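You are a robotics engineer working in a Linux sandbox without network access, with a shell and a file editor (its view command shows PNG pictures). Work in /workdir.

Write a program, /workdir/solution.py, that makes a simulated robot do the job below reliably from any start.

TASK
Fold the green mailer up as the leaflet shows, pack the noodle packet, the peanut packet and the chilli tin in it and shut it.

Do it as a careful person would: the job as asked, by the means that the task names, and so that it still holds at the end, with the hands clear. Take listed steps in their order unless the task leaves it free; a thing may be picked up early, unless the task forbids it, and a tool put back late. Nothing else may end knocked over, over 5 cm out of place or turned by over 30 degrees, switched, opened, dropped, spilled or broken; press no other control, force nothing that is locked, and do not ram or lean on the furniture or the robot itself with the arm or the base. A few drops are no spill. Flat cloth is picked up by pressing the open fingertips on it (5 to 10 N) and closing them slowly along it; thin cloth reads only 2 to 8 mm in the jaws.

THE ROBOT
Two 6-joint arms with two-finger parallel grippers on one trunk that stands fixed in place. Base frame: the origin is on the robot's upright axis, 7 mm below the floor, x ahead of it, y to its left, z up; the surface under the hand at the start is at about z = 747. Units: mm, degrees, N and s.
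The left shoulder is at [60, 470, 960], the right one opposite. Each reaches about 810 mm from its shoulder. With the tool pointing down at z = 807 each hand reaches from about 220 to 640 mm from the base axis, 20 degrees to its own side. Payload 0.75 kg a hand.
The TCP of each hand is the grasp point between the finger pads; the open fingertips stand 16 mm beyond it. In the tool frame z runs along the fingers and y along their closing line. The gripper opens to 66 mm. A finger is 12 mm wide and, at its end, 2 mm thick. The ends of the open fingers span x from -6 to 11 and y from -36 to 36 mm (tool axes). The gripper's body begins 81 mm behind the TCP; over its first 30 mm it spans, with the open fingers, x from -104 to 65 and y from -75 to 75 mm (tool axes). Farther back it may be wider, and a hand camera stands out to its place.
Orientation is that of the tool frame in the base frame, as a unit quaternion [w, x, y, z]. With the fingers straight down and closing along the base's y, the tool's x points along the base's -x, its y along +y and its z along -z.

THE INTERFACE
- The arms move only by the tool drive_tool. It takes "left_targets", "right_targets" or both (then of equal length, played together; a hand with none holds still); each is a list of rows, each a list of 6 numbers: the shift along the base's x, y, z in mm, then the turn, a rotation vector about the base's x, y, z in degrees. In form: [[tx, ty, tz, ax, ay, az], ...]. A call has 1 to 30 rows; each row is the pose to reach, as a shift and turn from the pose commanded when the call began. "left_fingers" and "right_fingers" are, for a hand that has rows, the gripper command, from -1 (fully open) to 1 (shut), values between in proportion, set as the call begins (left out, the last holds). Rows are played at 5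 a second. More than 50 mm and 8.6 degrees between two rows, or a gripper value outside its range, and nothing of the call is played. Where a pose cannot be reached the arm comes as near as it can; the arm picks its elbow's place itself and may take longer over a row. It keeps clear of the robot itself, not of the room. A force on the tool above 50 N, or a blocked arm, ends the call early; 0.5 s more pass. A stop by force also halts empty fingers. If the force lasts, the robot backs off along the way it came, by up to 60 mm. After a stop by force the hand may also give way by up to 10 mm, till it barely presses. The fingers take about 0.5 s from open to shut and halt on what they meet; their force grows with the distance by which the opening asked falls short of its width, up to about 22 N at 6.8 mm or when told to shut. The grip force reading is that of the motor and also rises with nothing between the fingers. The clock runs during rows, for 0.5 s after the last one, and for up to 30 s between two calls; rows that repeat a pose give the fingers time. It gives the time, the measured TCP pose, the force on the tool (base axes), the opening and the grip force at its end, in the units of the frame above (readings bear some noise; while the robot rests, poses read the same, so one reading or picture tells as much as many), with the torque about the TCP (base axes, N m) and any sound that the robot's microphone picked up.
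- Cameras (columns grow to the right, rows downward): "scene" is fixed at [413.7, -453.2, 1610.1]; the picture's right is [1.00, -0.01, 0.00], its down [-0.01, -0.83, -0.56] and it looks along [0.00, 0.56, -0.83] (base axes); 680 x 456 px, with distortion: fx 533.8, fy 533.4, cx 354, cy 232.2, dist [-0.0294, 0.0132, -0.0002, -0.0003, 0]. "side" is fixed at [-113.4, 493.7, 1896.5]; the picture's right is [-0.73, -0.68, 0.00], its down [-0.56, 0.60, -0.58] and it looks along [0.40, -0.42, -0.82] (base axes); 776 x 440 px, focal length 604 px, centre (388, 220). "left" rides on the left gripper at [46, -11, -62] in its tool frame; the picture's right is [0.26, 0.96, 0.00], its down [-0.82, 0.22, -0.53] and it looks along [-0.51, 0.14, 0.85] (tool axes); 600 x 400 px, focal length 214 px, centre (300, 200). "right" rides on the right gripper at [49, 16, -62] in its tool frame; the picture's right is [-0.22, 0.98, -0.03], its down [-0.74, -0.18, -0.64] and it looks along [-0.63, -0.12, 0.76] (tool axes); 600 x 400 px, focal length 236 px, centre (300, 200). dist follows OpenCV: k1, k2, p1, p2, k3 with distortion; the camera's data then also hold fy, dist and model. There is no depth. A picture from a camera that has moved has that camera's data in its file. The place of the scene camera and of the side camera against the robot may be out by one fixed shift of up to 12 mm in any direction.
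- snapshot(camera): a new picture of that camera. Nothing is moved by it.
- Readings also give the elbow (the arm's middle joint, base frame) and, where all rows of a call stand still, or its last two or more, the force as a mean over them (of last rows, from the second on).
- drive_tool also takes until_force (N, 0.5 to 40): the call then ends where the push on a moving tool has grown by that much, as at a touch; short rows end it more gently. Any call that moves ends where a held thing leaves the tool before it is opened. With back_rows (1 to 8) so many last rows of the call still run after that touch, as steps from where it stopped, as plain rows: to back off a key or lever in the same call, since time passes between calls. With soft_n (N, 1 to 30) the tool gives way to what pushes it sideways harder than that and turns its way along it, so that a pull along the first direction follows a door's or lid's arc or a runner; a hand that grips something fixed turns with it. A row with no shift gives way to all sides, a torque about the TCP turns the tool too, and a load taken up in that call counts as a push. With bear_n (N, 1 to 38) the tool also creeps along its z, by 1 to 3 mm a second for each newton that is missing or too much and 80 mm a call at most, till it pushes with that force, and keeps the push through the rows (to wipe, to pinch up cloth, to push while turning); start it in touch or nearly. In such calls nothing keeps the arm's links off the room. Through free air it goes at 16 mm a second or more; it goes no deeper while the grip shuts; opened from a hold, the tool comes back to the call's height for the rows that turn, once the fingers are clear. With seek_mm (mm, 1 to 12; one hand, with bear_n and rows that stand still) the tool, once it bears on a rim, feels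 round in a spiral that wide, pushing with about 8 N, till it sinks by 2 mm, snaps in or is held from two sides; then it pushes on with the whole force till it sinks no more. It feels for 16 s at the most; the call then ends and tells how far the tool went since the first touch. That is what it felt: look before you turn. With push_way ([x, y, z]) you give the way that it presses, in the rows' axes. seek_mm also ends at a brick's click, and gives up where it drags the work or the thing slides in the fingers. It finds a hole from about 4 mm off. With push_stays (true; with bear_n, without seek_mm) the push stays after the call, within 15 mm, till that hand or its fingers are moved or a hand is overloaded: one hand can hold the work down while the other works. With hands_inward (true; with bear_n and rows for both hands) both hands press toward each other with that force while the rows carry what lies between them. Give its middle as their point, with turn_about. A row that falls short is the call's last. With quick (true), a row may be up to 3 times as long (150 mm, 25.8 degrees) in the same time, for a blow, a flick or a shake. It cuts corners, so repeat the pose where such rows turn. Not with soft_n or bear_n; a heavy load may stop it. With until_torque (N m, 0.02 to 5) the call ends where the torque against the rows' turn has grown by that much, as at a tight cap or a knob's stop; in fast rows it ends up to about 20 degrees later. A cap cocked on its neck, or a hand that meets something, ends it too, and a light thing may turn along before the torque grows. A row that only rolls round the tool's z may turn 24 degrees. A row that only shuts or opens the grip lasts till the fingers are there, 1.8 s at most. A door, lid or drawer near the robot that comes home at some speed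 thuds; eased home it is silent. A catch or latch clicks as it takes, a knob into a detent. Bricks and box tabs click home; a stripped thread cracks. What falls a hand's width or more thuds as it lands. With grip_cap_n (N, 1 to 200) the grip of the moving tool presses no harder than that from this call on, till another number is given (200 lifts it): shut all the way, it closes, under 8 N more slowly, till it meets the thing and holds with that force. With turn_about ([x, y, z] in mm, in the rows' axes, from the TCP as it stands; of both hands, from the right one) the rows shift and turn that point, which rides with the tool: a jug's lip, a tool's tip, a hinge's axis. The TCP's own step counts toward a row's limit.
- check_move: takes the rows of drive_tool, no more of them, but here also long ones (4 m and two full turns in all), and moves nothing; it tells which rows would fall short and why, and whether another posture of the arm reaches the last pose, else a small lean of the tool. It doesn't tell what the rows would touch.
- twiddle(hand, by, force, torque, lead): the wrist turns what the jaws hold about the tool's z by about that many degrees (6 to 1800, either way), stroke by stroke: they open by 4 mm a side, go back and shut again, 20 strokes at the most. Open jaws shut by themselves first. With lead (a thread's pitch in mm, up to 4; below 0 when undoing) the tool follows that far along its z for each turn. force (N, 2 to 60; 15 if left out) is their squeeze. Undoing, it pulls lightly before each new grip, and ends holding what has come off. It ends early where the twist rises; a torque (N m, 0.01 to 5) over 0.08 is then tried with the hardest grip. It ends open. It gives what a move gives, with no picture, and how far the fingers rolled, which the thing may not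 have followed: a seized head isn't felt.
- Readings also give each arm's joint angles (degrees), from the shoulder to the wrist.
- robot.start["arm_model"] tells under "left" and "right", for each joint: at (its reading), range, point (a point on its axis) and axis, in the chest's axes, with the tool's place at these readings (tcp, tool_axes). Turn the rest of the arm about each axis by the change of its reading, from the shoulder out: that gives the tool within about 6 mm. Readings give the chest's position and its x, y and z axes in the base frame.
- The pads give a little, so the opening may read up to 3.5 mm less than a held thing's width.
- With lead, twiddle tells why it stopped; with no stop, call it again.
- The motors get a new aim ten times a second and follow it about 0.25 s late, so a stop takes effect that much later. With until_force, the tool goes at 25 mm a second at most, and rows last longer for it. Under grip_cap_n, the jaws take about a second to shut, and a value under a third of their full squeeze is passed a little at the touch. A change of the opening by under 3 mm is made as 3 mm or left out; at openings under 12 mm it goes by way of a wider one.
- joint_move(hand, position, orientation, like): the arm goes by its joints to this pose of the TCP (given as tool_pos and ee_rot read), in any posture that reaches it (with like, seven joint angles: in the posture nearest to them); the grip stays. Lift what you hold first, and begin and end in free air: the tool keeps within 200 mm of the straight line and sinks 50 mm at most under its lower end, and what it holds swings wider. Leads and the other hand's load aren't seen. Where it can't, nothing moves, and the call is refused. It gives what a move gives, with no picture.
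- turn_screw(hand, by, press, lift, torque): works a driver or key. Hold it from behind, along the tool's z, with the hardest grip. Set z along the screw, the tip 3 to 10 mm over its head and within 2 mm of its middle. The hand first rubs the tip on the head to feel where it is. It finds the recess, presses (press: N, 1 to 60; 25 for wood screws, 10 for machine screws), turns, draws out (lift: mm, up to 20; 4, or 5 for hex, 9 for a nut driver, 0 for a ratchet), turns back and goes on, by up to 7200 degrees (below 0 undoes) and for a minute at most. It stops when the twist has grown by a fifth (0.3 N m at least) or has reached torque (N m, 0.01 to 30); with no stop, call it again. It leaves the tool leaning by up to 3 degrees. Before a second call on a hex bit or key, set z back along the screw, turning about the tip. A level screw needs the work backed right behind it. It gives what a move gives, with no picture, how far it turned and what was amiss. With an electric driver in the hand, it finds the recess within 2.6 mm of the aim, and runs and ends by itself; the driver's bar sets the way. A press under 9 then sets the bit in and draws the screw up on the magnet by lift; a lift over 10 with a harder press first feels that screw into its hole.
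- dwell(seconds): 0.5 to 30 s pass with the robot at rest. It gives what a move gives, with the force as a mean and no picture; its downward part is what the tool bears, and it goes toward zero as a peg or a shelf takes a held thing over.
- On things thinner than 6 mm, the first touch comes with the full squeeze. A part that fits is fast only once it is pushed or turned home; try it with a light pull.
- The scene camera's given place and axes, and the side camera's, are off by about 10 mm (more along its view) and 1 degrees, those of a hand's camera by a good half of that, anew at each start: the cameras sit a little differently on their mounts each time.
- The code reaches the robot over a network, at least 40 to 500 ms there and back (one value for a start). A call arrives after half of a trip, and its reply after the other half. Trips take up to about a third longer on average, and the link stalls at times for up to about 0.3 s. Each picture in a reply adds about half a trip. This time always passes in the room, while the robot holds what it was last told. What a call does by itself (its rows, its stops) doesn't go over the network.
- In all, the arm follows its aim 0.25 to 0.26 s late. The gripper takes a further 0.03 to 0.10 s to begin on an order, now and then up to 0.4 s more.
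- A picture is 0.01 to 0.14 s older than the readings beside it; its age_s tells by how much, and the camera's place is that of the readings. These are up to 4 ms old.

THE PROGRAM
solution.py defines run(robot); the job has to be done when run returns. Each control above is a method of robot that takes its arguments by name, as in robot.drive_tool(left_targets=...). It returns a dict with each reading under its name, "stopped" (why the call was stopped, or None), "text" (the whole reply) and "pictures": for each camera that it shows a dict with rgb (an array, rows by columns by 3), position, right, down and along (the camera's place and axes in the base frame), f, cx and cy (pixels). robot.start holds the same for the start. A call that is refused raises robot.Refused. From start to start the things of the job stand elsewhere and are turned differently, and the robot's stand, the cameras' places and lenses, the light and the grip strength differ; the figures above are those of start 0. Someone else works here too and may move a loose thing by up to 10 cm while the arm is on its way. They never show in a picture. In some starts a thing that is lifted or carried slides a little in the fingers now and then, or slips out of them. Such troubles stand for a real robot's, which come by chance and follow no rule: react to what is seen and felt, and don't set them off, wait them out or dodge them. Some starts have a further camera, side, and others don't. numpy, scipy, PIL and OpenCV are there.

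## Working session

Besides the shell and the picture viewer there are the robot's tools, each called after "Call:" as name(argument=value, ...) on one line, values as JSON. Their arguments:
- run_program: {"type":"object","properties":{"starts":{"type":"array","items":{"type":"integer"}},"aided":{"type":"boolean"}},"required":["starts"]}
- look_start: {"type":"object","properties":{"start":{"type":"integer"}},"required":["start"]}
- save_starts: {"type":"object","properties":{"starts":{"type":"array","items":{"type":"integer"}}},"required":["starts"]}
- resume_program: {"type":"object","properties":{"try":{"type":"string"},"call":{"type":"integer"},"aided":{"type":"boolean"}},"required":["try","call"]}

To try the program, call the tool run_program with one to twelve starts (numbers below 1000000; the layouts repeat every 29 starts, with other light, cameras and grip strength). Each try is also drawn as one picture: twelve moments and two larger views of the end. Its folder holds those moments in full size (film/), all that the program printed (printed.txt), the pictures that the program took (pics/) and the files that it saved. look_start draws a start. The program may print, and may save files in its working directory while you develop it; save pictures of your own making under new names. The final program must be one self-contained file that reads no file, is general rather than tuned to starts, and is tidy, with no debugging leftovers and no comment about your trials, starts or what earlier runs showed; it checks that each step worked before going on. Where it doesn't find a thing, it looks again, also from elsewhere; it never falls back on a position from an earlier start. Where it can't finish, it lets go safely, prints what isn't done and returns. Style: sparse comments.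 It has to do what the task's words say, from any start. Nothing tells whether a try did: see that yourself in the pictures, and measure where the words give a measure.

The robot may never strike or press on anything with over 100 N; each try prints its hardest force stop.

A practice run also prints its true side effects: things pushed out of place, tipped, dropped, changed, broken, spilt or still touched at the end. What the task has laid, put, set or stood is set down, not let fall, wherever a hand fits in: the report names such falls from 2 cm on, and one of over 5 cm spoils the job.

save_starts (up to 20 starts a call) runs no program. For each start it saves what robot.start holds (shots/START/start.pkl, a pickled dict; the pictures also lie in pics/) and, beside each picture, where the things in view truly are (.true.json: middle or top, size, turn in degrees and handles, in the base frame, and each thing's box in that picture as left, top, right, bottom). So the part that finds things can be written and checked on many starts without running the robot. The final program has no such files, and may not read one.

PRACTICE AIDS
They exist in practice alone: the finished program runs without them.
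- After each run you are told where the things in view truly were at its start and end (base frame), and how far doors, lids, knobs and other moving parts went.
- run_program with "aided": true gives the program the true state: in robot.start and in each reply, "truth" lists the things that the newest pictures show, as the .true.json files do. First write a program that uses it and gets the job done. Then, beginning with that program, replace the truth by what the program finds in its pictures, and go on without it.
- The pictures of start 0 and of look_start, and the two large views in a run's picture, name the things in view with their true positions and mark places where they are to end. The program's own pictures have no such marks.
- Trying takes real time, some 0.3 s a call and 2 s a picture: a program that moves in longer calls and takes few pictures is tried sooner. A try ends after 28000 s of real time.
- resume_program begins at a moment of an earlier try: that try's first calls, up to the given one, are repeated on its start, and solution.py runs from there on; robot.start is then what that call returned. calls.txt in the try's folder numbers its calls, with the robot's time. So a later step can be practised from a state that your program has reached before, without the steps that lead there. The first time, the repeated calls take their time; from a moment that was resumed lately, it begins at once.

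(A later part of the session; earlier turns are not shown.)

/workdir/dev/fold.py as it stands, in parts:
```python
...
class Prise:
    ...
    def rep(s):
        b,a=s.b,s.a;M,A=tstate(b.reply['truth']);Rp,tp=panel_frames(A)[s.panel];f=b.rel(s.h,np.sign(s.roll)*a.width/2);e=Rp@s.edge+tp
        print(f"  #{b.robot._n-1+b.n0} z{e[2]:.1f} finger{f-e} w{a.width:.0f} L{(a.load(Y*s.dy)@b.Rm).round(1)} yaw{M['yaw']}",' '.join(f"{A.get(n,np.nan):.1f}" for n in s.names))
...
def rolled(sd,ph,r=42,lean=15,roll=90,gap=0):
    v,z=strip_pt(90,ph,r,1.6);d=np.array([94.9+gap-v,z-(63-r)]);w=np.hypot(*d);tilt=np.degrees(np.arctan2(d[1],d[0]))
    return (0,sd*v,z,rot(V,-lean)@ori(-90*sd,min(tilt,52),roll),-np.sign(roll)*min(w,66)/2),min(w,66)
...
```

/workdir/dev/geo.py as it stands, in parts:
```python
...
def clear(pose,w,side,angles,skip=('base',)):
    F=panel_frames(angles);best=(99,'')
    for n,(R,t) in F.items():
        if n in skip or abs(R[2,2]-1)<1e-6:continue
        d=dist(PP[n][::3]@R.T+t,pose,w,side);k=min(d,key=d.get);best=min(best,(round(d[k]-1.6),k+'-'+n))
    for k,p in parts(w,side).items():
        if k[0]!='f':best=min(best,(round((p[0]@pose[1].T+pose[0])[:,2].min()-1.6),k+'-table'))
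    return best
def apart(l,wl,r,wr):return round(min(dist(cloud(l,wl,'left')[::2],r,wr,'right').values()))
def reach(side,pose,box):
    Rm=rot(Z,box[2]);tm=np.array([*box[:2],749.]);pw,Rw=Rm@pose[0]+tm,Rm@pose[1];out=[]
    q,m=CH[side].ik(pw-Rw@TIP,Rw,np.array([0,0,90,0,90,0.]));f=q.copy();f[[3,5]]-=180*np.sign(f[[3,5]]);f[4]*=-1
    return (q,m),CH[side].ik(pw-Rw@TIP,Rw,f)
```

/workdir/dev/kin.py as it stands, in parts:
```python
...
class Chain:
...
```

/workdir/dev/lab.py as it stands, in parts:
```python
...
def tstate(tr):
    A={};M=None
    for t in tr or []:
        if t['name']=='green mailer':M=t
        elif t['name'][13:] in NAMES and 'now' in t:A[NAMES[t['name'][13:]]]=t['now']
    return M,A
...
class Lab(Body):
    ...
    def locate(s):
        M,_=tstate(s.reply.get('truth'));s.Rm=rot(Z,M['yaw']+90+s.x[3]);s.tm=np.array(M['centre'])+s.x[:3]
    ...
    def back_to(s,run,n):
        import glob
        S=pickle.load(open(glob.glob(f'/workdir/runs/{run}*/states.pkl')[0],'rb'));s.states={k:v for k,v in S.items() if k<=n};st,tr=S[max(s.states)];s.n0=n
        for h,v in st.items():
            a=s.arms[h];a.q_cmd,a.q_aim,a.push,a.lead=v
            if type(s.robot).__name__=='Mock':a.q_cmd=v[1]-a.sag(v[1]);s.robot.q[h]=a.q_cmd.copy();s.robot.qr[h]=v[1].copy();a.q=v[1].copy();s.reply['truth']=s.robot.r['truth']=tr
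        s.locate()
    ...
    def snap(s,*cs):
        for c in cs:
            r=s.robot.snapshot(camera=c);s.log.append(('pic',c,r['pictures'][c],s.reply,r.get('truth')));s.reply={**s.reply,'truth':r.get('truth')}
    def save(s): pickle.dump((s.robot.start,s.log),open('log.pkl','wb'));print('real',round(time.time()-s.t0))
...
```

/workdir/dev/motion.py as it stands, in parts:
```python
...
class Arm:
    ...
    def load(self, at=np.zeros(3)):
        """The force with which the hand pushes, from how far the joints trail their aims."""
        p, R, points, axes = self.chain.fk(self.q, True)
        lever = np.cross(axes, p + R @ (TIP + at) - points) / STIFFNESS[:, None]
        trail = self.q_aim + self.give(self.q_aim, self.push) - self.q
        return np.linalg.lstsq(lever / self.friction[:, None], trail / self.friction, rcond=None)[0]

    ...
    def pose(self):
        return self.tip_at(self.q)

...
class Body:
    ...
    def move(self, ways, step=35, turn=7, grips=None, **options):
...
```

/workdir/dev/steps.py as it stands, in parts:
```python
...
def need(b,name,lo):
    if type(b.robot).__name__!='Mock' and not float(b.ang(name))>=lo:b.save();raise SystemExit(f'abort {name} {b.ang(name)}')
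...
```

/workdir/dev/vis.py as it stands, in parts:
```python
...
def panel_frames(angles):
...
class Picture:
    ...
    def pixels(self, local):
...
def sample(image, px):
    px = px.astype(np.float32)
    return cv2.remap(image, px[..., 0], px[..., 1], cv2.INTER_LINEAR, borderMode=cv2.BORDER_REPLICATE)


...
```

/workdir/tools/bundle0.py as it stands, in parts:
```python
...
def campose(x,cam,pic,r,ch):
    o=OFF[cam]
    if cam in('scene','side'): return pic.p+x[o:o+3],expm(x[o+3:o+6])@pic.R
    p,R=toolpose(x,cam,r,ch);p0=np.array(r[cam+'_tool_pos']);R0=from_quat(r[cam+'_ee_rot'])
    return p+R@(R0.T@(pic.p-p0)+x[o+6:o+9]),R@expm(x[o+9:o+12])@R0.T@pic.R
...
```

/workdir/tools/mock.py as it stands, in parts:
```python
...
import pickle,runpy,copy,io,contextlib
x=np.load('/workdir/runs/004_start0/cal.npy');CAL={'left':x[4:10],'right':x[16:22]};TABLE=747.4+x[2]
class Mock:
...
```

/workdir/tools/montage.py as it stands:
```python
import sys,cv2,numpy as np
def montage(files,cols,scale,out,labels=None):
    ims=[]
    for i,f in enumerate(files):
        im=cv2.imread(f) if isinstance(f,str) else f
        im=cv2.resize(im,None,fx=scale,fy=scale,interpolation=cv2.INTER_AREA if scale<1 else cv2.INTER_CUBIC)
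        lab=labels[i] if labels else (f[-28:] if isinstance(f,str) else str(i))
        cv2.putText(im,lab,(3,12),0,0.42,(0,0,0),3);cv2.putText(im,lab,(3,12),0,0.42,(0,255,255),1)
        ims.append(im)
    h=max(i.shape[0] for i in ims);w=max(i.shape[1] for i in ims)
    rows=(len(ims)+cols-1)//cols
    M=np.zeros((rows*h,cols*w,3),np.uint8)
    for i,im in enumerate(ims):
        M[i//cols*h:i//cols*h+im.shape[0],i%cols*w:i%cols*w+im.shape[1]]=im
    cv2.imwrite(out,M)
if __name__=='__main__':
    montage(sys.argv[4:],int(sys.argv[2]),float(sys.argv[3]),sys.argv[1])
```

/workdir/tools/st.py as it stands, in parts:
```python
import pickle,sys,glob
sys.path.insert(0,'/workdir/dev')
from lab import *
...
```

```bash
cd /workdir && cat > solution.py <<'E'
import sys; sys.path.insert(0,'/workdir/dev')
from fold import *
def run(robot):
    b=Lab(robot);F=b.F;h='right';g='left';R=[h];G=[g];b.back_to('076',125);a=b.arms[h];o=b.arms[g];b.snap('scene');b.locate()
    H=rot(V,-28)@ori(-90,-3,90);b.dy[g]=0
    b.move({g:[F(0,91,25,H,f=(0,0,-2))]*7},grips={g:0},grip_cap_n=12);b.rep('shut',G)
    b.move({g:[F(0,91,z,H,f=(0,0,-D)) for z,D in((24,6),(22,12),(20,16),(17,18))]});b.rep('down',G)
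    b.move({g:[F(0,91,z,H,f=(0,0,-D)) for z,D in((14,20),(11,20),(9,20))]});b.rep('down',G)
    b.move({g:[F(0,91,9,H,f=(0,0,-5))]*3},grips={g:22},grip_cap_n=200);b.rep('open',G)
    b.snap('scene',g);b.save()
E
./mk
```

```text
ok 7
```

Call:
resume_program(try="076_start0", call=125, aided=true)

```text
start 0: the program ran to its end; ended at 244 s after 7 calls; force stops 0; side effects: kit box is still touched; kit box left inner is still touched; kit box right front ear is still touched; kit box right back ear is still touched; picture: runs/077_start0/film.png
truly, at the start (base frame, mm): green mailer middle [368.0, -96.0, 749.0], turned -99.0 degrees; noodle packet middle [299.0, 245.0, 764.0], turned 94.0 degrees; green mailer inside top [372.0, -96.0, 750.0], turned -99.0 degrees; peanut packet middle [365.0, 238.0, 764.0], turned 97.0 degrees; chilli tin middle [504.0, 223.0, 764.0], turned 102.0 degrees; small goods board middle [394.0, 239.0, 751.0], turned -87.0 degrees; green mailer front wall middle [282.0, -81.0, 749.0], turned to 0.0 degrees (shut 90.0, open 0.0); green mailer left front ear middle [302.0, 32.0, 749.0], turned to -0.0 degrees (shut 90.0, open 0.0); green mailer left inner wall middle [400.0, 96.0, 749.0], turned to 0.0 degrees (shut 90.0, open 0.0); green mailer left outer wall middle [389.0, 28.0, 749.0], turned to -0.0 degrees (shut 90.0, open 0.0); green mailer left wall top middle [394.0, 62.0, 749.0], turned to 0.0 degrees (shut 90.0, open 0.0); green mailer right front ear middle [264.0, -195.0, 749.0], turned to -0.0 degrees (shut 90.0, open 0.0); green mailer right outer wall middle [348.0, -219.0, 749.0], turned to -0.0 degrees (shut 90.0, open 0.0); green mailer back wall middle [455.0, -110.0, 749.0], turned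 to -0.0 degrees (shut 90.0, open 0.0); green mailer left back ear middle [472.0, 3.0, 749.0], turned to 0.0 degrees (shut 90.0, open 0.0); green mailer right wall top middle [342.0, -253.0, 749.0], turned to 0.0 degrees (shut 90.0, open 0.0)
truly, at the end (base frame, mm): green mailer middle [382.0, -97.0, 749.0], turned -102.0 degrees; noodle packet middle [299.0, 245.0, 764.0], turned 94.0 degrees; green mailer inside top [386.0, -98.0, 750.0], turned -102.0 degrees; peanut packet middle [365.0, 238.0, 764.0], turned 97.0 degrees; chilli tin middle [504.0, 223.0, 764.0], turned 102.0 degrees; green mailer left outer wall middle [401.0, -5.0, 781.0], turned to 89.8 degrees (shut 90.0, open 0.0); green mailer left inner wall middle [399.0, -14.0, 784.0], turned to 108.0 degrees (shut 90.0, open 0.0); green mailer left back ear middle [430.0, -15.0, 779.0], turned to 89.5 degrees (shut 90.0, open 0.0); green mailer left front ear middle [365.0, -2.0, 782.0], turned to 89.5 degrees (shut 90.0, open 0.0); green mailer right back ear middle [395.0, -204.0, 778.0], turned to 60.4 degrees (shut 90.0, open 0.0); green mailer left wall top middle [400.0, -9.0, 813.0], turned to 68.5 degrees (shut 90.0, open 0.0); green mailer right front ear middle [327.0, -184.0, 782.0], turned to 74.3 degrees (shut 90.0, open 0.0); green mailer right outer wall middle [357.0, -219.0, 749.0], turned to 0.1 degrees (shut 90.0, open 0.0); green mailer right lid wing middle [412.0, -210.0, 867.0], turned to 6.7 degrees (shut 90.0, open 0.0); green mailer right wall top middle [350.0, -254.0, 749.0], turned to 0.4 degrees (shut 90.0, open 0.0); green mailer back wall middle [437.0, -108.0, 781.0], turned to 91.3 degrees (shut 90.0, open 0.0)
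truly, parts that move: green mailer front wall turns from 90 (shut) to 0 (open) degrees: 0 at the start, 0 to 0 on the way, 0 at the end; green mailer left front ear turns from 90 (shut) to 0 (open) degrees: -0 at the start, -0 to 89.8 on the way, 89.5 at the end; green mailer left inner wall turns from 90 (shut) to 0 (open) degrees: 0 at the start, 0 to 110.9 on the way, 108 at the end; green mailer left outer wall turns from 90 (shut) to 0 (open) degrees: -0 at the start, -0 to 90.3 on the way, 89.8 at the end; green mailer left wall top turns from 90 (shut) to 0 (open) degrees: 0 at the start, 0 to 82.3 on the way, 68.5 at the end; green mailer right front ear turns from 90 (shut) to 0 (open) degrees: -0 at the start, -0 to 78.3 on the way, 74.3 at the end; green mailer right outer wall turns from 90 (shut) to 0 (open) degrees: -0 at the start, -0 to 0.3 on the way, 0.1 at the end; green mailer back wall turns from 90 (shut) to 0 (open) degrees: -0 at the start, -0 to 91.4 on the way, 91.3 at the end
shut     #127 l[ 0.4 91.2 25.8] e[0.3 0.2 0.7] F[-1  1  3] L[ 2 -2 -6] w9 M[382 -95 749] -102/0 bearL=90 bearR=57 fearL=90 fearR=73 innerL=111 outerL=90 topL=69 wingR=7
down     #128 l[-3.2 92.   5.1] e[ -3.3   1.  -11.9] F[ 7 -6 19] L[-7  6 -8] w9 M[381 -94 749] -101/0 back=91 bearL=90 bearR=57 fearL=90 fearR=73 innerL=111 outerL=90 topL=69 wingR=7
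down     #129 l[-3.1 91.9  5. ] e[-3.2  0.9 -4. ] F[-10  11  30] L[  0   0 -16] w9 M[381 -94 749] -101/0 back=91 bearL=90 bearR=57 fearL=90 fearR=73 innerL=111 outerL=90 topL=69 wingR=7
open     #130 l[-1.6 92.3  5.7] e[-1.7  1.3 -3.4] F[-3  3  0] L[ 1 -1 -4] w22 M[382 -97 749] -102/0 back=91 bearL=90 bearR=60 fearL=90 fearR=74 innerL=108 outerL=90 topL=68 wingR=7
real 20
```

```bash
cd /workdir && cat > tools/tab.py <<'E'
import sys,glob,pickle;sys.path.insert(0,'/workdir/dev')
from lab import *
n=sys.argv[3] if len(sys.argv)>3 else 'L'
for run in sys.argv[1].split(','):
    S=pickle.load(open(glob.glob(f'/workdir/runs/{run}*/states.pkl')[0],'rb'))
    for k,(st,tr) in S.items():
        if k<int(sys.argv[2]):continue
        M,A=tstate(tr)
        if 'inner'+n not in A:continue
        R,t=panel_frames(A)['inner'+n];sd=1 if n=='L' else -1
        print(run,k,[A.get(x+n) for x in('outer','top','inner','fear','bear')],*[(R@[0,sd*227.2,z]+t)[1:].round(2).tolist() for z in(-1.6,1.6)])
E
python3 tools/tab.py 075,076,077 125; ls runs/077_start0/pics runs/004_start0/pics | head -60
```

```text
075 125 [88.9, 79.1, 86.7, 89.4, 89.5] [69.33, 3.11] [72.42, 2.27]
075 126 [89.4, 72.2, 101.2, 89.5, 89.5] [77.8, 1.88] [80.98, 1.48]
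075 127 [90.0, 69.1, 110.2, 89.6, 89.6] [84.47, 1.49] [87.67, 1.45]
075 128 [90.0, 69.1, 110.9, 89.6, 89.6] [85.25, 1.46] [88.45, 1.46]
075 132 [89.3, 67.2, 102.0, 89.4, 89.5] [73.41, 3.35] [76.55, 2.71]
076 125 [89.2, 82.3, 83.0, 89.4, 89.5] [68.71, 2.77] [71.79, 1.91]
076 126 [89.0, 82.2, 85.2, 89.4, 89.5] [70.98, 2.22] [74.09, 1.46]
076 127 [89.3, 74.8, 96.6, 89.4, 89.5] [75.51, 1.99] [78.67, 1.47]
076 128 [89.3, 74.8, 96.6, 89.4, 89.5] [75.51, 1.99] [78.67, 1.47]
076 129 [89.3, 74.8, 96.4, 89.4, 89.5] [75.29, 2.03] [78.45, 1.5]
077 125 [89.2, 82.3, 83.0, 89.4, 89.5] [68.71, 2.77] [71.79, 1.91]
077 127 [90.0, 69.1, 110.9, 89.6, 89.6] [85.25, 1.46] [88.45, 1.46]
077 128 [90.0, 69.3, 110.7, 89.6, 89.6] [85.25, 1.44] [88.45, 1.44]
077 129 [90.0, 69.3, 110.7, 89.6, 89.6] [85.25, 1.44] [88.45, 1.44]
077 130 [89.8, 68.5, 108.5, 89.5, 89.5] [81.94, 1.74] [85.13, 1.56]
runs/004_start0/pics:
000_left.json
000_left.png
000_right.json
000_right.png
000_scene.json
000_scene.png
000_side.json
000_side.png
003_scene.json
003_scene.png
004_side.json
004_side.png
007_right.json
007_right.png
011_right.json
011_right.png
014_right.json
014_right.png
018_right.json
018_right.png
021_right.json
021_right.png
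025_right.json
025_right.png
028_right.json
028_right.png
032_right.json
032_right.png
035_right.json
035_right.png
039_right.json
039_right.png
043_right.json
043_right.png
046_right.json
046_right.png
050_right.json
050_right.png
053_right.json
053_right.png
057_right.json
057_right.png
060_right.json
060_right.png
064_right.json
064_right.png
067_right.json
067_right.png
071_right.json
071_right.png
074_right.json
074_right.png
078_right.json
078_right.png
081_right.json
081_right.png
085_right.json
085_right.png
088_right.json
```

```bash
cd /workdir && cat tools/rect.py | head -40; ls runs/077_start0/pics runs/076_start0/pics runs/075_start0/pics runs/072_start0/pics runs/071_start0/pics
```

```text
import json,numpy as np,cv2
from scipy.optimize import least_squares
from scipy.spatial.transform import Rotation as Rot
def load(f):
    c=json.load(open(f+'.json'));c['rgb']=cv2.imread(f+'.png')[:,:,::-1].copy()
    for k in('position','right','down','along'):c[k]=np.array(c[k],float)
    return c
def proj(c,P,d=np.zeros(6)):
    R=np.array([c['right'],c['down'],c['along']])@Rot.from_rotvec(d[3:]).as_matrix().T
    X=(P-c['position']-d[:3])@R.T
    return np.stack([X[...,0]/X[...,2]*c['f']+c['cx'],X[...,1]/X[...,2]*c['f']+c['cy']],-1)
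a=np.radians(-9.2);Rm=np.array([[np.cos(a),-np.sin(a),0],[np.sin(a),np.cos(a),0],[0,0,1]]);cm=np.array([368,-96,750.3])
def W(uv):
    uv=np.asarray(uv,float);return np.concatenate([uv,np.zeros(uv.shape[:-1]+(1,))],-1)@Rm.T+cm
def unproj(c,px,d):
    R=np.array([c['right'],c['down'],c['along']])@Rot.from_rotvec(d[3:]).as_matrix().T
    px=np.asarray(px,float);r=np.c_[(px[:,0]-c['cx'])/c['f'],(px[:,1]-c['cy'])/c['f'],np.ones(len(px))]@R
    o=c['position']+d[:3];P=o+r*((cm[2]-o[2])/r[:,2:3]);return ((P-cm)@Rm)[:,:2]
if __name__=='__main__':
    c=load('runs/003_start0/pics/010_right')
    m=lambda x,y:(x/1.3,(y-593)/1.3)
    cons=[(m(420,755),0,56.5),(m(740,739),0,56.5),(m(420,860),0,119.5),(m(430,1021),0,228.7),(m(570,1035),0,228.7),(m(392,620),1,-93.3),(m(398,745),1,-93.3),(m(296,620),1,-156.3),(m(304,750),1,-156.3),(m(776,660),1,93.3)]
    def res(d):
        uv=unproj(c,[k[0] for k in cons],d)
        return np.r_[[uv[i,k[1]]-k[2] for i,k in enumerate(cons)],d[:3]/20,d[3:]/0.2]
    s=least_squares(res,np.zeros(6));print(s.x[:3],np.degrees(s.x[3:]),s.fun.round(1))
    S=4
    U,V=np.meshgrid(np.arange(-40,300,1/S),np.arange(-60,-240,-1/S))
    px=proj(c,W(np.stack([U,V],-1)),s.x).astype(np.float32)
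    im=cv2.remap(c['rgb'][:,:,::-1].copy(),px[...,0],px[...,1],cv2.INTER_CUBIC)
    for u in range(-40,300,10):
        for v in range(-60,-240,-10): cv2.circle(im,((u+40)*S,(-60-v)*S),1,(255,0,0) if u%50 and v%50 else (0,0,255),-1)
        if u%20==0:cv2.putText(im,str(u),((u+40)*S-10,715),0,0.4,(0,0,0))
    for v in range(-60,-240,-10):cv2.putText(im,str(v),(1320,(-60-v)*S+4),0,0.4,(0,0,0))
    cv2.imwrite('view/a.png',im)
runs/071_start0/pics:
093_scene.json
093_scene.png
099_scene.json
099_scene.png
107_scene.json
107_scene.png
117_scene.json
117_scene.png

runs/072_start0/pics:
119_scene.json
119_scene.png
141_scene.json
141_scene.png
145_scene.json
145_scene.png
150_scene.json
150_scene.png
151_right.json
151_right.png

runs/075_start0/pics:
159_scene.json
159_scene.png
166_scene.json
166_scene.png
167_left.json
167_left.png
168_scene.json
168_scene.png

runs/076_start0/pics:
159_scene.json
159_scene.png
167_scene.json
167_scene.png
168_left.json
168_left.png

runs/077_start0/pics:
164_scene.json
164_scene.png
169_scene.json
169_scene.png
170_left.json
170_left.png
```

```bash
cd /workdir && python3 - <<'E'
import sys;sys.path.insert(0,'dev')
import json,glob,numpy as np
# hand pictures nearest to the slots
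out=[]
for f in glob.glob('runs/*start0/pics/*_right.json')+glob.glob('runs/*start0/pics/*_left.json'):
    c=json.load(open(f));p=np.array(c['position']);R=np.array([c['right'],c['down'],c['along']])
    for s in([382,-11,750],[354,-181,750]):
        X=R@(s-p)
        if X[2]>0 and abs(X[0]/X[2])<.9 and abs(X[1]/X[2])<.6:out.append((round(np.linalg.norm(X)),f,(X[:2]/X[2]*c['f']+[300,200]).round()))
out.sort(key=lambda k:k[0])
for o in out[:14]:print(o)
E
python3 tools/montage.py view/a.png 2 1.2 runs/077_start0/pics/170_left.png runs/076_start0/pics/168_left.png
```

```text
(66, 'runs/075_start0/pics/167_left.json', array([326., 115.]))
(69, 'runs/076_start0/pics/168_left.json', array([338., 120.]))
(72, 'runs/077_start0/pics/170_left.json', array([318., 129.]))
(108, 'runs/028_start0/pics/022_right.json', array([305., 151.]))
(108, 'runs/014_start0/pics/030_right.json', array([103.,  96.]))
(110, 'runs/028_start0/pics/016_right.json', array([319., 146.]))
(110, 'runs/028_start0/pics/018_right.json', array([318., 149.]))
(111, 'runs/028_start0/pics/026_right.json', array([301., 146.]))
(115, 'runs/051_start0/pics/093_right.json', array([ 93., 124.]))
(115, 'runs/051_start0/pics/098_right.json', array([173., 102.]))
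(128, 'runs/051_start0/pics/082_right.json', array([ 99., 115.]))
(131, 'runs/035_start0/pics/031_right.json', array([303., 172.]))
(136, 'runs/033_start0/pics/011_right.json', array([325., 167.]))
(136, 'runs/032_start0/pics/011_right.json', array([327., 167.]))
```

View /workdir/view/a.png

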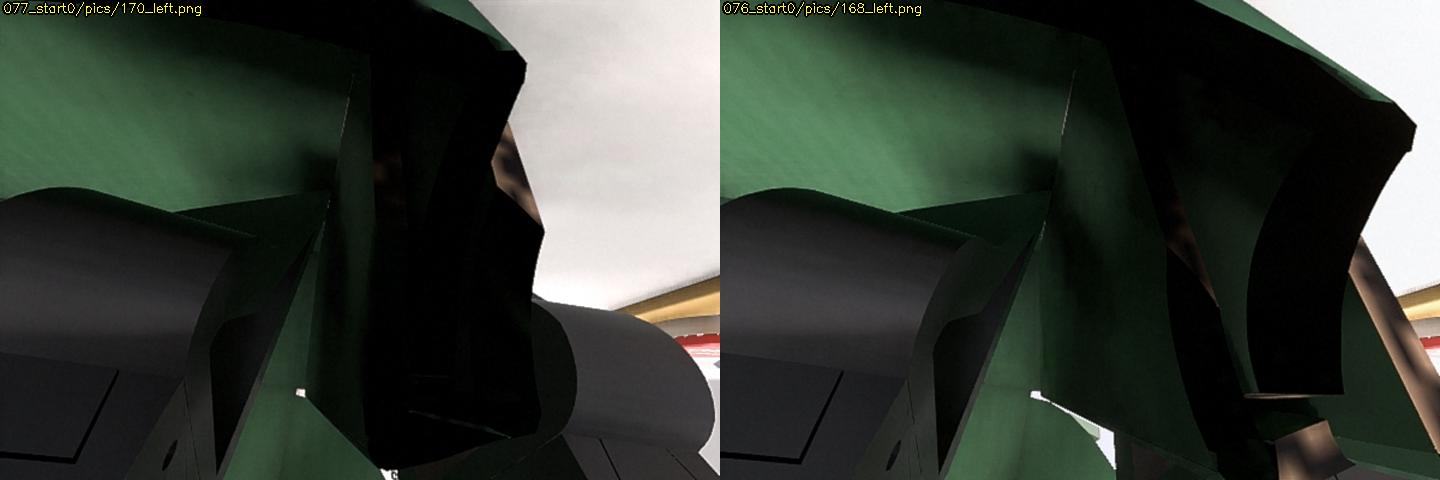

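```bash
cd /workdir && python3 - <<'E'
import cv2,numpy as np
a=cv2.imread('runs/028_start0/pics/022_right.png');b=cv2.imread('runs/014_start0/pics/030_right.png')
cv2.imwrite('view/a.png',np.hstack([cv2.resize(a[60:260,180:420],None,fx=3,fy=3,interpolation=cv2.INTER_CUBIC),cv2.resize(b[20:220,0:240],None,fx=3,fy=3,interpolation=cv2.INTER_CUBIC)]))
E
```

```text
(no output)
```

View /workdir/view/a.png

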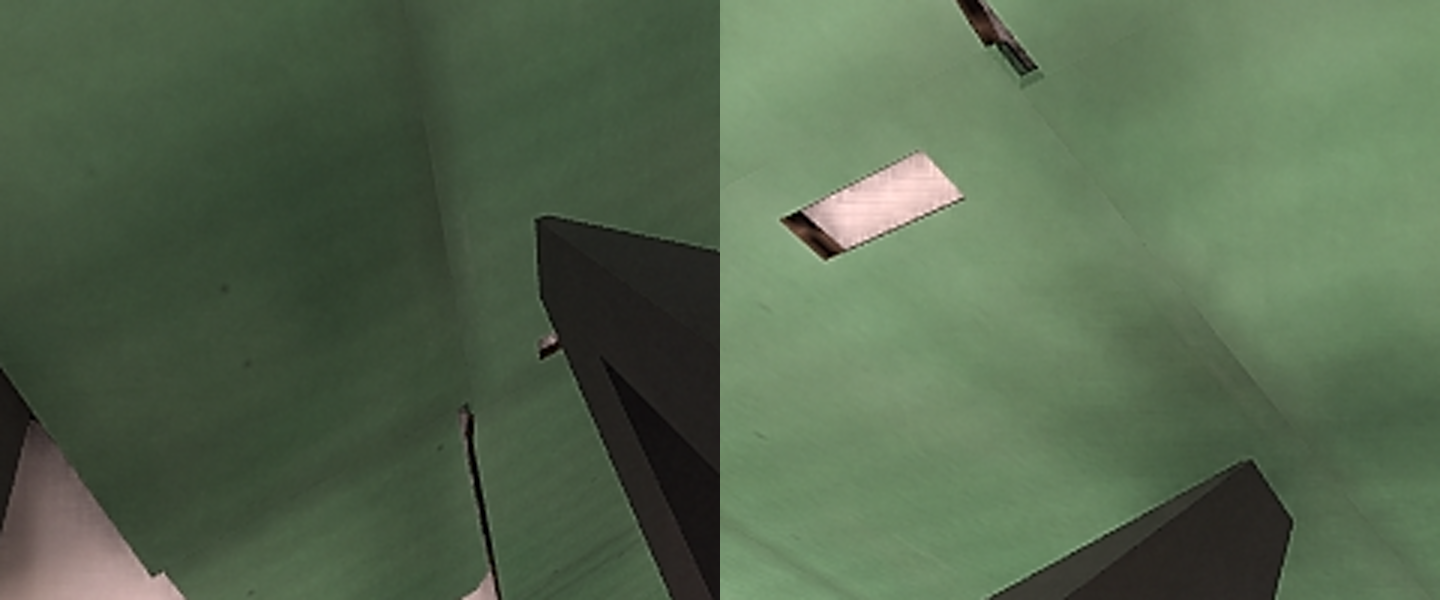

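```bash
cd /workdir && cat tools/bundle0.py
```

```text
import sys;sys.path.insert(0,'/workdir/dev');sys.path.insert(0,'/workdir/tools')
from vis import *
import pickle
from scipy.optimize import least_squares
np.set_printoptions(precision=2,suppress=True,linewidth=170)
D=pickle.load(open('view/cal.pkl','rb'))
OFF={'left':4,'right':16,'scene':28,'side':34}
def campose(x,cam,pic,r,ch):
    o=OFF[cam]
    if cam in('scene','side'): return pic.p+x[o:o+3],expm(x[o+3:o+6])@pic.R
    p,R=toolpose(x,cam,r,ch);p0=np.array(r[cam+'_tool_pos']);R0=from_quat(r[cam+'_ee_rot'])
    return p+R@(R0.T@(pic.p-p0)+x[o+6:o+9]),R@expm(x[o+9:o+12])@R0.T@pic.R
def toolpose(x,h,r,ch):
    o=OFF[h];q=np.array(r[h+'_joint angles'])[JOINTS];p=np.array(r[h+'_tool_pos']);R=from_quat(r[h+'_ee_rot'])
    p0,R0=ch[h].fk(q);p1,R1=ch[h].fk(q+x[o:o+6]);return p+p1-p0,R1@R0.T@R
if __name__=='__main__':
  allr=[]
  for run in sorted({d['run'] for d in D}):
    S=[d for d in D if d['run']==run and d['n']>80];ch={h:Chain(S[0]['st'],h) for h in('left','right')}
    for d in S:d['P']=Picture(d['pic'])
    pri=np.r_[[100]*4,([2,2,2,4,2,4]+[5]*3+[.6]*3)*2,([10]*3+[1]*3)*2]
    def res(x):
        o=[]
        for d in S:
            idx,face,px,n,_,_=d['ex'];cp,cR=campose(x,d['cam'],d['P'],d['r'],ch)
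            P=(S_POINT[idx]+face[:,None]*[0,0,1])@(rot((0,0,1),x[3])@d['Rm']).T+d['tm']+x[:3]
            L=(P-cp)@cR;d['res']=np.sum((d['P'].pixels(L)-px)*n,1);o.append(d['res'])
            d['sens']=np.sum((d['P'].pixels(L+S_OUT[idx]@d['Rm'].T@cR)-d['P'].pixels(L))*n,1)
        return np.r_[np.concatenate(o),x/pri*0.5]
    s=least_squares(res,np.zeros(40),loss='soft_l1',f_scale=3,max_nfev=12);s=least_squares(res,s.x,loss='cauchy',f_scale=.7,max_nfev=12)
    res(s.x);print(run,np.median(np.abs(s.fun)),s.x[:4],*[f'\n {k} {s.x[o:o+(12 if o<28 else 6)]}' for k,o in OFF.items()])
    print(np.array([np.median(np.abs(d['res'])) for d in S]))
    np.save(run+'/cal.npy',s.x)
    allr+=[(d['ex'][0],d['res'],d['sens']) for d in S]
  idx,r,se=[np.concatenate(a) for a in zip(*allr)];names=list(PANELS)
  for i,nm in enumerate(names):
    o=[]
    for e in np.unique(S_EDGE[S_PANEL==i]):
        ks=np.flatnonzero((S_PANEL==i)&(S_EDGE==e));vals=[]
        for kk in np.array_split(ks,min(len(ks),2)):
            m=np.isin(idx,kk)&(se>.6)
            if m.sum()>8:vals.append(round(-np.median(r[m]/se[m]),1))
        if vals:o.append(f'{e}:'+'/'.join(map(str,vals)))
    print(nm,*o)
```

```bash
cd /workdir && cat > /tmp/r.py <<'E'
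import sys;sys.path.insert(0,'/workdir/dev');sys.path.insert(0,'/workdir/tools')
from bundle0 import *
S=[d for d in D if d['run'].endswith('start0') and d['cam'] in('left','right') and d['n']>80];ch={h:Chain(S[0]['st'],h) for h in('left','right')};x=np.load('runs/004_start0/cal.npy')
out=[]
for d in S:
  P=Picture(d['pic']);cp,cR=campose(x,d['cam'],P,d['r'],ch);Rm=rot((0,0,1),x[3])@d['Rm'];tm=d['tm']+x[:3]
  for su,sv,v0 in [(a,b,c) for a in(1,-1) for b in (1,-1) for c in (87,225)]:
    L=(Rm@[30*su,v0*sv,1.6]+tm-cp)@cR;px=P.pixels(L)
    if L[2]>0 and 40<px[0]<560 and 40<px[1]<360:
        U,V=np.meshgrid(np.arange(10,60,1/6),np.arange(v0-12,v0+12,1/6))
        W=np.stack([U*su,V*sv,U*0+1.6],-1)@Rm.T+tm;im=sample(P.rgb,P.pixels((W-cp)@cR))[:,:,::-1].copy()
        for v in range(v0-10,v0+12,2):cv2.line(im,(0,(v-v0+12)*6),(12 if (v-v0)%10 else 30,(v-v0+12)*6),(0,0,255))
        c=(cp-tm)@Rm;cv2.putText(im,f'{v0} cam {c[0]*su:.0f} {c[1]*sv:.0f} {c[2]:.0f}',(40,12),0,.4,(255,255,255))
        out.append((v0,np.linalg.norm(L),im))
r=[]
for v0 in(87,225):
    o=sorted([k for k in out if k[0]==v0],key=lambda k:k[1])[:8];r+=[np.hstack([k[2] for k in o[i:i+4]]) for i in(0,4)]
cv2.imwrite('view/a.png',np.vstack(r))
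E
python3 /tmp/r.py
```

```text
(no output)
```

View /workdir/view/a.png

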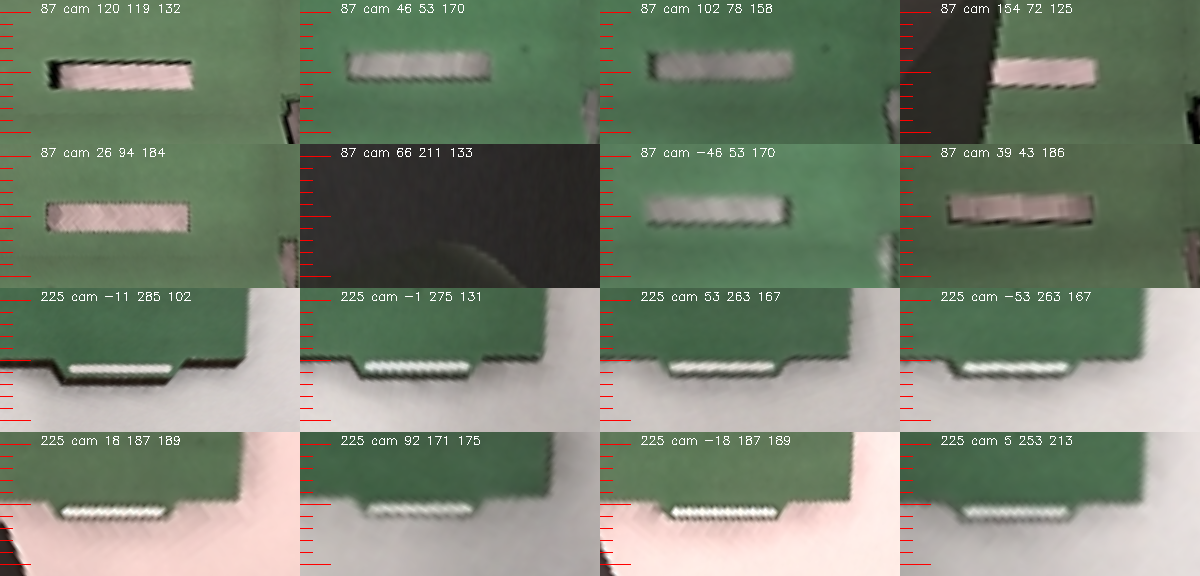

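```bash
cd /workdir && cat > /tmp/s.py <<'E'
import sys;sys.path.insert(0,'/workdir/dev')
from fold import *
import geo
A=dict(back=91,front=87,outerL=90,topL=69,innerL=111,bearL=90,fearL=90,bearR=60,fearR=74,wingR=7)
L=(np.array([0,91,25.]),rot(V,-28)@ori(-90,-3,90));o=[]
for u in(25,35):
 for az in(60,70,80,90):
  for tilt in(45,55,65):
   for roll in(0,-45,-90,45,90):
    P=(np.array([u,89,67.]),ori(az,tilt,roll));cl=geo.clear((P[0]+Z*12,P[1]),0,'right',A);ap=geo.apart(L,9,P,0);q,m=geo.reach('right',P,(385,-97,-12))[0]
    o.append((min(cl[0]+10,ap),u,az,tilt,roll,cl,ap,q.round().astype(int),round(m)))
o.sort(key=lambda k:-k[0])
for k in o[:14]:print(*k)
E
python3 /tmp/s.py
```

```text
2 25 90 55 90 (-8, 'rail-lid') 5 [ 41  38 100 -79 -30 -36] 32
2 25 90 65 90 (-8, 'rail-lid') 11 [ 39  41 103 -61 -41 -55] 29
2 35 80 65 90 (-8, 'cam-lid') 5 [ 42  39 106 -42 -36 -65] 31
1 35 80 55 90 (-9, 'rail-tuck') 4 [ 43  37 102 -62 -23 -45] 33
-4 25 80 65 45 (-14, 'rail-lid') -4 [ 43  39 107 -40 -36 -21] 31
-4 25 90 55 45 (-14, 'rail-lid') 0 [ 41  38  99 -80 -30  10] 32
-4 25 90 65 45 (-14, 'rail-lid') 7 [ 39  40 103 -61 -40 -10] 30
-4 35 80 65 45 (-14, 'rail-lid') 2 [ 42  39 106 -43 -35 -19] 31
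-4 35 90 55 90 (-14, 'rail-lid') 3 [ 40  38  98 -82 -31 -34] 32
-5 25 80 45 90 (-15, 'cam-lid') -4 [  46   35   98 -105  -16    0] 35
-5 25 80 55 90 (-15, 'cam-lid') -2 [ 44  36 104 -58 -23 -48] 34
-5 25 90 65 0 (-14, 'rail-lid') -5 [ 39  41 102 -62 -40  36] 29
-5 35 90 65 90 (-15, 'motor-wingR') 9 [ 38  41 101 -63 -41 -54] 29
-6 25 80 65 90 (-16, 'cam-lid') -2 [ 43  39 108 -40 -36 -67] 31
```

```bash
cd /workdir && cat > solution.py <<'E'
import sys; sys.path.insert(0,'/workdir/dev')
from fold import *
def run(robot):
    b=Lab(robot);F=b.F;h='right';g='left';R=[h];G=[g];b.back_to('076',125);a=b.arms[h];o=b.arms[g];b.snap('scene');b.locate()
    H=rot(V,-20)@ori(-90,-4,90);b.dy[g]=0
    b.move({g:[F(0,91,25,H,f=(0,0,-2))]*5},grips={g:13},grip_cap_n=200);b.rep('13',G)
    b.move({g:[F(0,91,48,H)]*2});b.rep('up',G)
    b.move({g:[F(0,91,48,H)]*5},grips={g:0});b.rep('shut',G)
    for D in(6,12,18,24,30,36):
        b.move({g:[F(0,91,48,H,f=(0,0,-D))]*3});b.rep('down',G)
    b.move({g:[F(0,91,40,H)]*3},grips={g:22},grip_cap_n=200);b.rep('open',G)
    b.save()
E
./mk
```

```text
ok 11
```

Call:
resume_program(try="076_start0", call=125, aided=true)

```text
start 0: the program ran to its end; ended at 250 s after 11 calls; force stops 0; side effects: kit box left side is still touched; kit box right front ear is still touched; kit box right back ear is still touched; picture: runs/078_start0/film.png
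truly, at the start (base frame, mm): green mailer middle [368.0, -96.0, 749.0], turned -99.0 degrees; noodle packet middle [299.0, 245.0, 764.0], turned 94.0 degrees; green mailer inside top [372.0, -96.0, 750.0], turned -99.0 degrees; peanut packet middle [365.0, 238.0, 764.0], turned 97.0 degrees; chilli tin middle [504.0, 223.0, 764.0], turned 102.0 degrees; small goods board middle [394.0, 239.0, 751.0], turned -87.0 degrees; green mailer front wall middle [282.0, -81.0, 749.0], turned to 0.0 degrees (shut 90.0, open 0.0); green mailer left front ear middle [302.0, 32.0, 749.0], turned to -0.0 degrees (shut 90.0, open 0.0); green mailer left inner wall middle [400.0, 96.0, 749.0], turned to 0.0 degrees (shut 90.0, open 0.0); green mailer left outer wall middle [389.0, 28.0, 749.0], turned to -0.0 degrees (shut 90.0, open 0.0); green mailer left wall top middle [394.0, 62.0, 749.0], turned to 0.0 degrees (shut 90.0, open 0.0); green mailer right front ear middle [264.0, -195.0, 749.0], turned to -0.0 degrees (shut 90.0, open 0.0); green mailer right outer wall middle [348.0, -219.0, 749.0], turned to -0.0 degrees (shut 90.0, open 0.0); green mailer back wall middle [455.0, -110.0, 749.0], turned to -0.0 degrees (shut 90.0, open 0.0); green mailer left back ear middle [472.0, 3.0, 749.0], turned to 0.0 degrees (shut 90.0, open 0.0); green mailer right wall top middle [342.0, -253.0, 749.0], turned to 0.0 degrees (shut 90.0, open 0.0)
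truly, at the end (base frame, mm): green mailer middle [390.0, -95.0, 750.0], turned -106.0 degrees; noodle packet middle [299.0, 245.0, 764.0], turned 94.0 degrees; green mailer inside top [394.0, -96.0, 751.0], turned -106.0 degrees; peanut packet middle [365.0, 238.0, 764.0], turned 97.0 degrees; chilli tin middle [504.0, 223.0, 764.0], turned 102.0 degrees; green mailer left wall top middle [415.0, -9.0, 815.0], turned to 78.6 degrees (shut 90.0, open 0.0); green mailer left inner wall middle [414.0, -12.0, 784.0], turned to 100.6 degrees (shut 90.0, open 0.0); green mailer left outer wall middle [416.0, -5.0, 783.0], turned to 89.6 degrees (shut 90.0, open 0.0); green mailer right back ear middle [398.0, -206.0, 780.0], turned to 53.7 degrees (shut 90.0, open 0.0); green mailer right front ear middle [332.0, -178.0, 780.0], turned to 75.8 degrees (shut 90.0, open 0.0); green mailer left front ear middle [384.0, 1.0, 782.0], turned to 89.5 degrees (shut 90.0, open 0.0); green mailer left back ear middle [446.0, -17.0, 782.0], turned to 89.5 degrees (shut 90.0, open 0.0); green mailer right outer wall middle [356.0, -215.0, 749.0], turned to 0.6 degrees (shut 90.0, open 0.0); green mailer right wall top middle [346.0, -248.0, 749.0], turned to 1.1 degrees (shut 90.0, open 0.0); green mailer right lid wing middle [418.0, -213.0, 867.0], turned to 6.7 degrees (shut 90.0, open 0.0); green mailer left lid wing middle [479.0, -12.0, 869.0], turned to 0.0 degrees (shut 90.0, open 0.0)
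truly, parts that move: green mailer front wall turns from 90 (shut) to 0 (open) degrees: 0 at the start, 0 to 0 on the way, 0 at the end; green mailer left front ear turns from 90 (shut) to 0 (open) degrees: -0 at the start, -0 to 90 on the way, 89.5 at the end; green mailer left inner wall turns from 90 (shut) to 0 (open) degrees: 0 at the start, 0 to 110.5 on the way, 100.6 at the end; green mailer left outer wall turns from 90 (shut) to 0 (open) degrees: -0 at the start, -0 to 90.4 on the way, 89.6 at the end; green mailer left wall top turns from 90 (shut) to 0 (open) degrees: 0 at the start, 0 to 82.3 on the way, 78.6 at the end; green mailer right front ear turns from 90 (shut) to 0 (open) degrees: -0 at the start, -0 to 76.5 on the way, 75.8 at the end; green mailer right outer wall turns from 90 (shut) to 0 (open) degrees: -0 at the start, -0 to 6.2 on the way, 0.6 at the end; green mailer back wall turns from 90 (shut) to 0 (open) degrees: -0 at the start, -0 to 91.2 on the way, 90.7 at the end
  ! {'stopped': 'stopped in row 5 (left hand): the held thing left the tool; the commanded pose is now the measured one'}
13       #127 l[-0.4 91.1 24.9] e[0. 0. 0.] F[ 5 -6 -1] L[0 0 0] w14 M[386 -94 751] -104/1 back=91 bearR=56 fearL=90 fearR=73 innerL=106 outerL=90 outerR=1 topL=70 wingR=7
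up       #128 l[ 4.5 87.1 60.4] e[ 4.5 -3.9 12.4] F[-1  1 -5] L[ 6 -5 -7] w14 M[389 -93 771] -105/10 bearR=55 fearL=90 fearR=76 innerL=105 innerR=2 outerL=90 outerR=6 topL=70 topR=2 wingR=7
shut     #129 l[ 3.5 88.6 56.8] e[ 3.5 -2.4  8.8] F[0 1 0] L[ 1 -1 -4] w10 M[389 -94 769] -104/9 bearR=54 fearL=90 fearR=76 innerL=110 innerR=2 outerL=90 outerR=5 topL=70 topR=2 wingR=7
down     #130 l[-0.7 90.6 48.1] e[-0.7 -0.4  0.1] F[-2  3  2] L[ 4 -3 -6] w9 M[386 -93 764] -103/7 bearR=53 fearL=90 fearR=75 innerL=107 innerR=1 outerL=90 outerR=4 topL=73 topR=2 wingR=7
down     #131 l[-5.7 93.7 35.2] e[ -5.8   2.7 -12.8] F[-4  5  2] L[ 1 -1 -5] w9 M[382 -91 756] -103/4 bearR=53 fearL=90 fearR=75 innerL=103 innerR=1 outerL=90 outerR=3 topL=77 topR=1 wingR=7
down     #132 l[-9.5 96.3 25. ] e[ -9.5   5.3 -23. ] F[ 1 -1  4] L[-2  2 -4] w9 M[380 -89 751] -102/2 bearR=48 fearL=90 fearR=75 innerL=102 innerR=1 outerL=90 topL=78 topR=1 wingR=7
down     #133 l[-10.5  97.4  22.7] e[-10.5   6.4 -25.4] F[ 1 -1 11] L[  1  -1 -12] w9 M[380 -88 749] -102/0 bearR=46 fearL=90 fearR=75 innerL=102 innerR=1 outerL=90 topL=78 topR=1 wingR=7
down     #134 l[-10.5  97.4  22.5] e[-10.5   6.4 -25.5] F[-2  3 19] L[ -5   5 -13] w9 M[380 -88 749] -102/0 bearR=46 fearL=90 fearR=75 innerL=101 innerR=1 outerL=90 topL=79 topR=1 wingR=7
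  ! {'heard': 'click, click'}
down     #135 l[-10.5  97.5  22.5] e[-10.5   6.5 -25.5] F[-5  6 26] L[ -5   5 -19] w9 M[380 -88 749] -102/0 bearR=46 fearL=90 fearR=75 innerL=101 innerR=1 outerL=90 topL=80 topR=1 wingR=7
open     #136 l[ 4.7 87.5 53.1] e[ 4.6 -3.5 13.1] F[-1 -1 -5] L[ 2 -2 -6] w22 M[390 -95 750] -106/1 bearR=54 fearL=90 fearR=76 innerL=101 innerR=1 outerL=90 topL=79 topR=1 wingR=7
real 33
```

```bash
cd /workdir && cat > /tmp/s.py <<'E'
import sys;sys.path.insert(0,'/workdir/dev')
from fold import *
import geo
A=dict(back=88,front=87,outerL=90,topL=80,innerL=100,bearL=90,fearL=90,bearR=90,fearR=90,wingR=7)
sk=('base','bearR','fearR')
for roll,ln in((-90,10),(-90,15),(90,30)):
  for v in(-135,-80):
    R=rot(V,-ln)@ori(-90,5,roll);P=(np.array([0,v,8.])+R[:,1]*33*np.sign(roll),R)
    print(roll,ln,v,P[0],geo.clear(P,66,'left',A,sk),*[(q.round().astype(int),round(m)) for box in((385,-97,-12),(390,-200,-5)) for q,m in geo.reach('left',P,box)[:1]])
print('right roll')
for roll in(90,-90):
 for ln in (15,):
  for ph in(45,115,163,180):
    (u,v,z,R,dy),w=rolled(-1,ph,41,ln,roll);P=(np.array([u,v,z])-R[:,1]*dy,R);B=dict(A,outerR=90,topR=ph/2,innerR=ph/2)
    print(roll,ln,ph,geo.clear(P,w,'right',B,sk+('outerR','topR','innerR')),*[(q.round().astype(int),round(m)) for box in((385,-97,-12),(390,-200,-5)) for q,m in geo.reach('right',P,box)[:1]])
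E
python3 /tmp/s.py
```

```text
-90 10 -135 [   0.5 -102.1    5.2] (5, 'cam-wingR') (array([  67,   78,   11,   -5,   81, -125]), -88) (array([  69,   78,   11,   -7,   82, -116]), -195)
-90 10 -80 [  0.5 -47.1   5.2] (7, 'cam-lid') (array([  65,   78,   11,   -5,   80, -128]), -44) (array([  68,   78,   11,   -7,   81, -117]), -146)
-90 15 -135 [   0.7 -102.1    5.2] (10, 'cam-wingR') (array([  69,   79,   11,  -10,   78, -123]), -78) (array([  71,   79,   11,  -12,   79, -114]), -187)
-90 15 -80 [  0.7 -47.1   5.2] (11, 'cam-lid') (array([  66,   79,   11,   -9,   77, -126]), -33) (array([  69,   79,   11,  -11,   79, -116]), -138)
90 30 -135 [   1.4 -102.1    5.5] (-6, 'f+-front') (array([ 72,  80,  11, -24,  70,  63]), -55) (array([ 74,  80,  11, -27,  74,  71]), -170)
90 30 -80 [  1.4 -47.1   5.5] (-6, 'f--front') (array([ 69,  80,  11, -23,  68,  61]), -10) (array([ 72,  80,  11, -26,  73,  70]), -119)
right roll
90 15 45 (-2, 'cam-wingR') (array([ 29,  19, 137, -56, -37, -84]), 41) (array([  4,  19, 137,  91,  49, 102]), 41)
90 15 115 (1, 'cam-wingR') (array([ 40,  21, 129, -66, -10, -65]), 49) (array([ 18,  17, 136, -90, -24, -66]), 42)
90 15 163 (8, 'cam-wingR') (array([  48,   24,  117,  -20,   25, -104]), 46) (array([  31,   17,  130,   -7,   16, -138]), 37)
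90 15 180 (9, 'cam-wingR') (array([  50,   27,  112,  -23,   37, -100]), 43) (array([  35,   19,  127,  -24,   25, -119]), 51)
-90 15 45 (27, 'f--wingR') (array([ 28,  19, 136, 122,  36, -82]), 42) (array([  4,  19, 135,  90,  49, -76]), 43)
-90 15 115 (-7, 'block-wingR') (array([ 39,  21, 128, 108,  10, -59]), 49) (array([ 17,  18, 135,  87,  24, -63]), 43)
-90 15 163 (-12, 'block-wingR') (array([ 47,  24, 116, -19,  26,  74]), 46) (array([ 31,  17, 129,  -6,  17,  40]), 49)
-90 15 180 (-16, 'block-lid') (array([ 49,  27, 111, -22,  37,  78]), 43) (array([ 34,  19, 126, -22,  25,  59]), 51)
```

```bash
cd /workdir && cat >> dev/fold.py <<'E'
def latch(b,g,lean=24):
    sd=1 if g=='left' else -1;F=b.F;H=rot(V,-lean)@ori(-90*sd,-2,90);b.dy[g]=0
    b.move({g:[F(0,sd*90.5,27,H,f=(0,0,-2))]*5},grips={g:0},grip_cap_n=200);b.rep('shut',[g])
    b.move({g:[F(0,sd*90.5,27,H,f=(0,0,-D)) for D in(6,12,18,24,28,32,32,32)]});b.rep('down',[g])
    b.move({g:[(*b.arms[g].pose(),np.r_[-10*Z,0,0,0])]*2});b.locate()
def nip_ear(b,h,sg,wall=86):
    sd=1 if h=='left' else -1;b.dy[h]=0;R=rot(V,sg*(90-wall))@ori(-90*sd,60,0)
    def P(v,k,r=33):return b.F(sg*(56.5+r*c(wall)-k*s(wall)),sd*v,r*s(wall)+k*c(wall),R)
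    b.move({h:[P(150,10)]},grips={h:40},grip_cap_n=200);b.move({h:[P(68,10)]},step=15);b.rep('in',[h])
    b.move({h:[P(68,k) for k in(8,6,4,2,2,2,2,2,2,2)]},grips={h:0},grip_cap_n=12);b.rep('nip',[h])
    b.move({h:[P(68,6),P(68,12),P(150,12)]},grips={h:44},grip_cap_n=200);b.rep('out',[])
E
cat > solution.py <<'E'
import sys; sys.path.insert(0,'/workdir/dev')
from fold import *
def run(robot):
    b=Lab(robot);F=b.F;h='right';g='left';R=[h];G=[g];b.back_to('076',125);a=b.arms[h];o=b.arms[g];b.snap('scene');b.locate()
    latch(b,g);need(b,'topL',76)
    W=ori(90,60,0);b.move({h:[F(0,-100,64,W),F(0,-160,70,W)]});b.snap('scene');b.rep('W off',[]);b.locate()
    nip_ear(b,h,1);nip_ear(b,h,-1)
    b.snap('scene');b.rep('end',[]);b.save()
E
./mk
```

```text
ok 15
```

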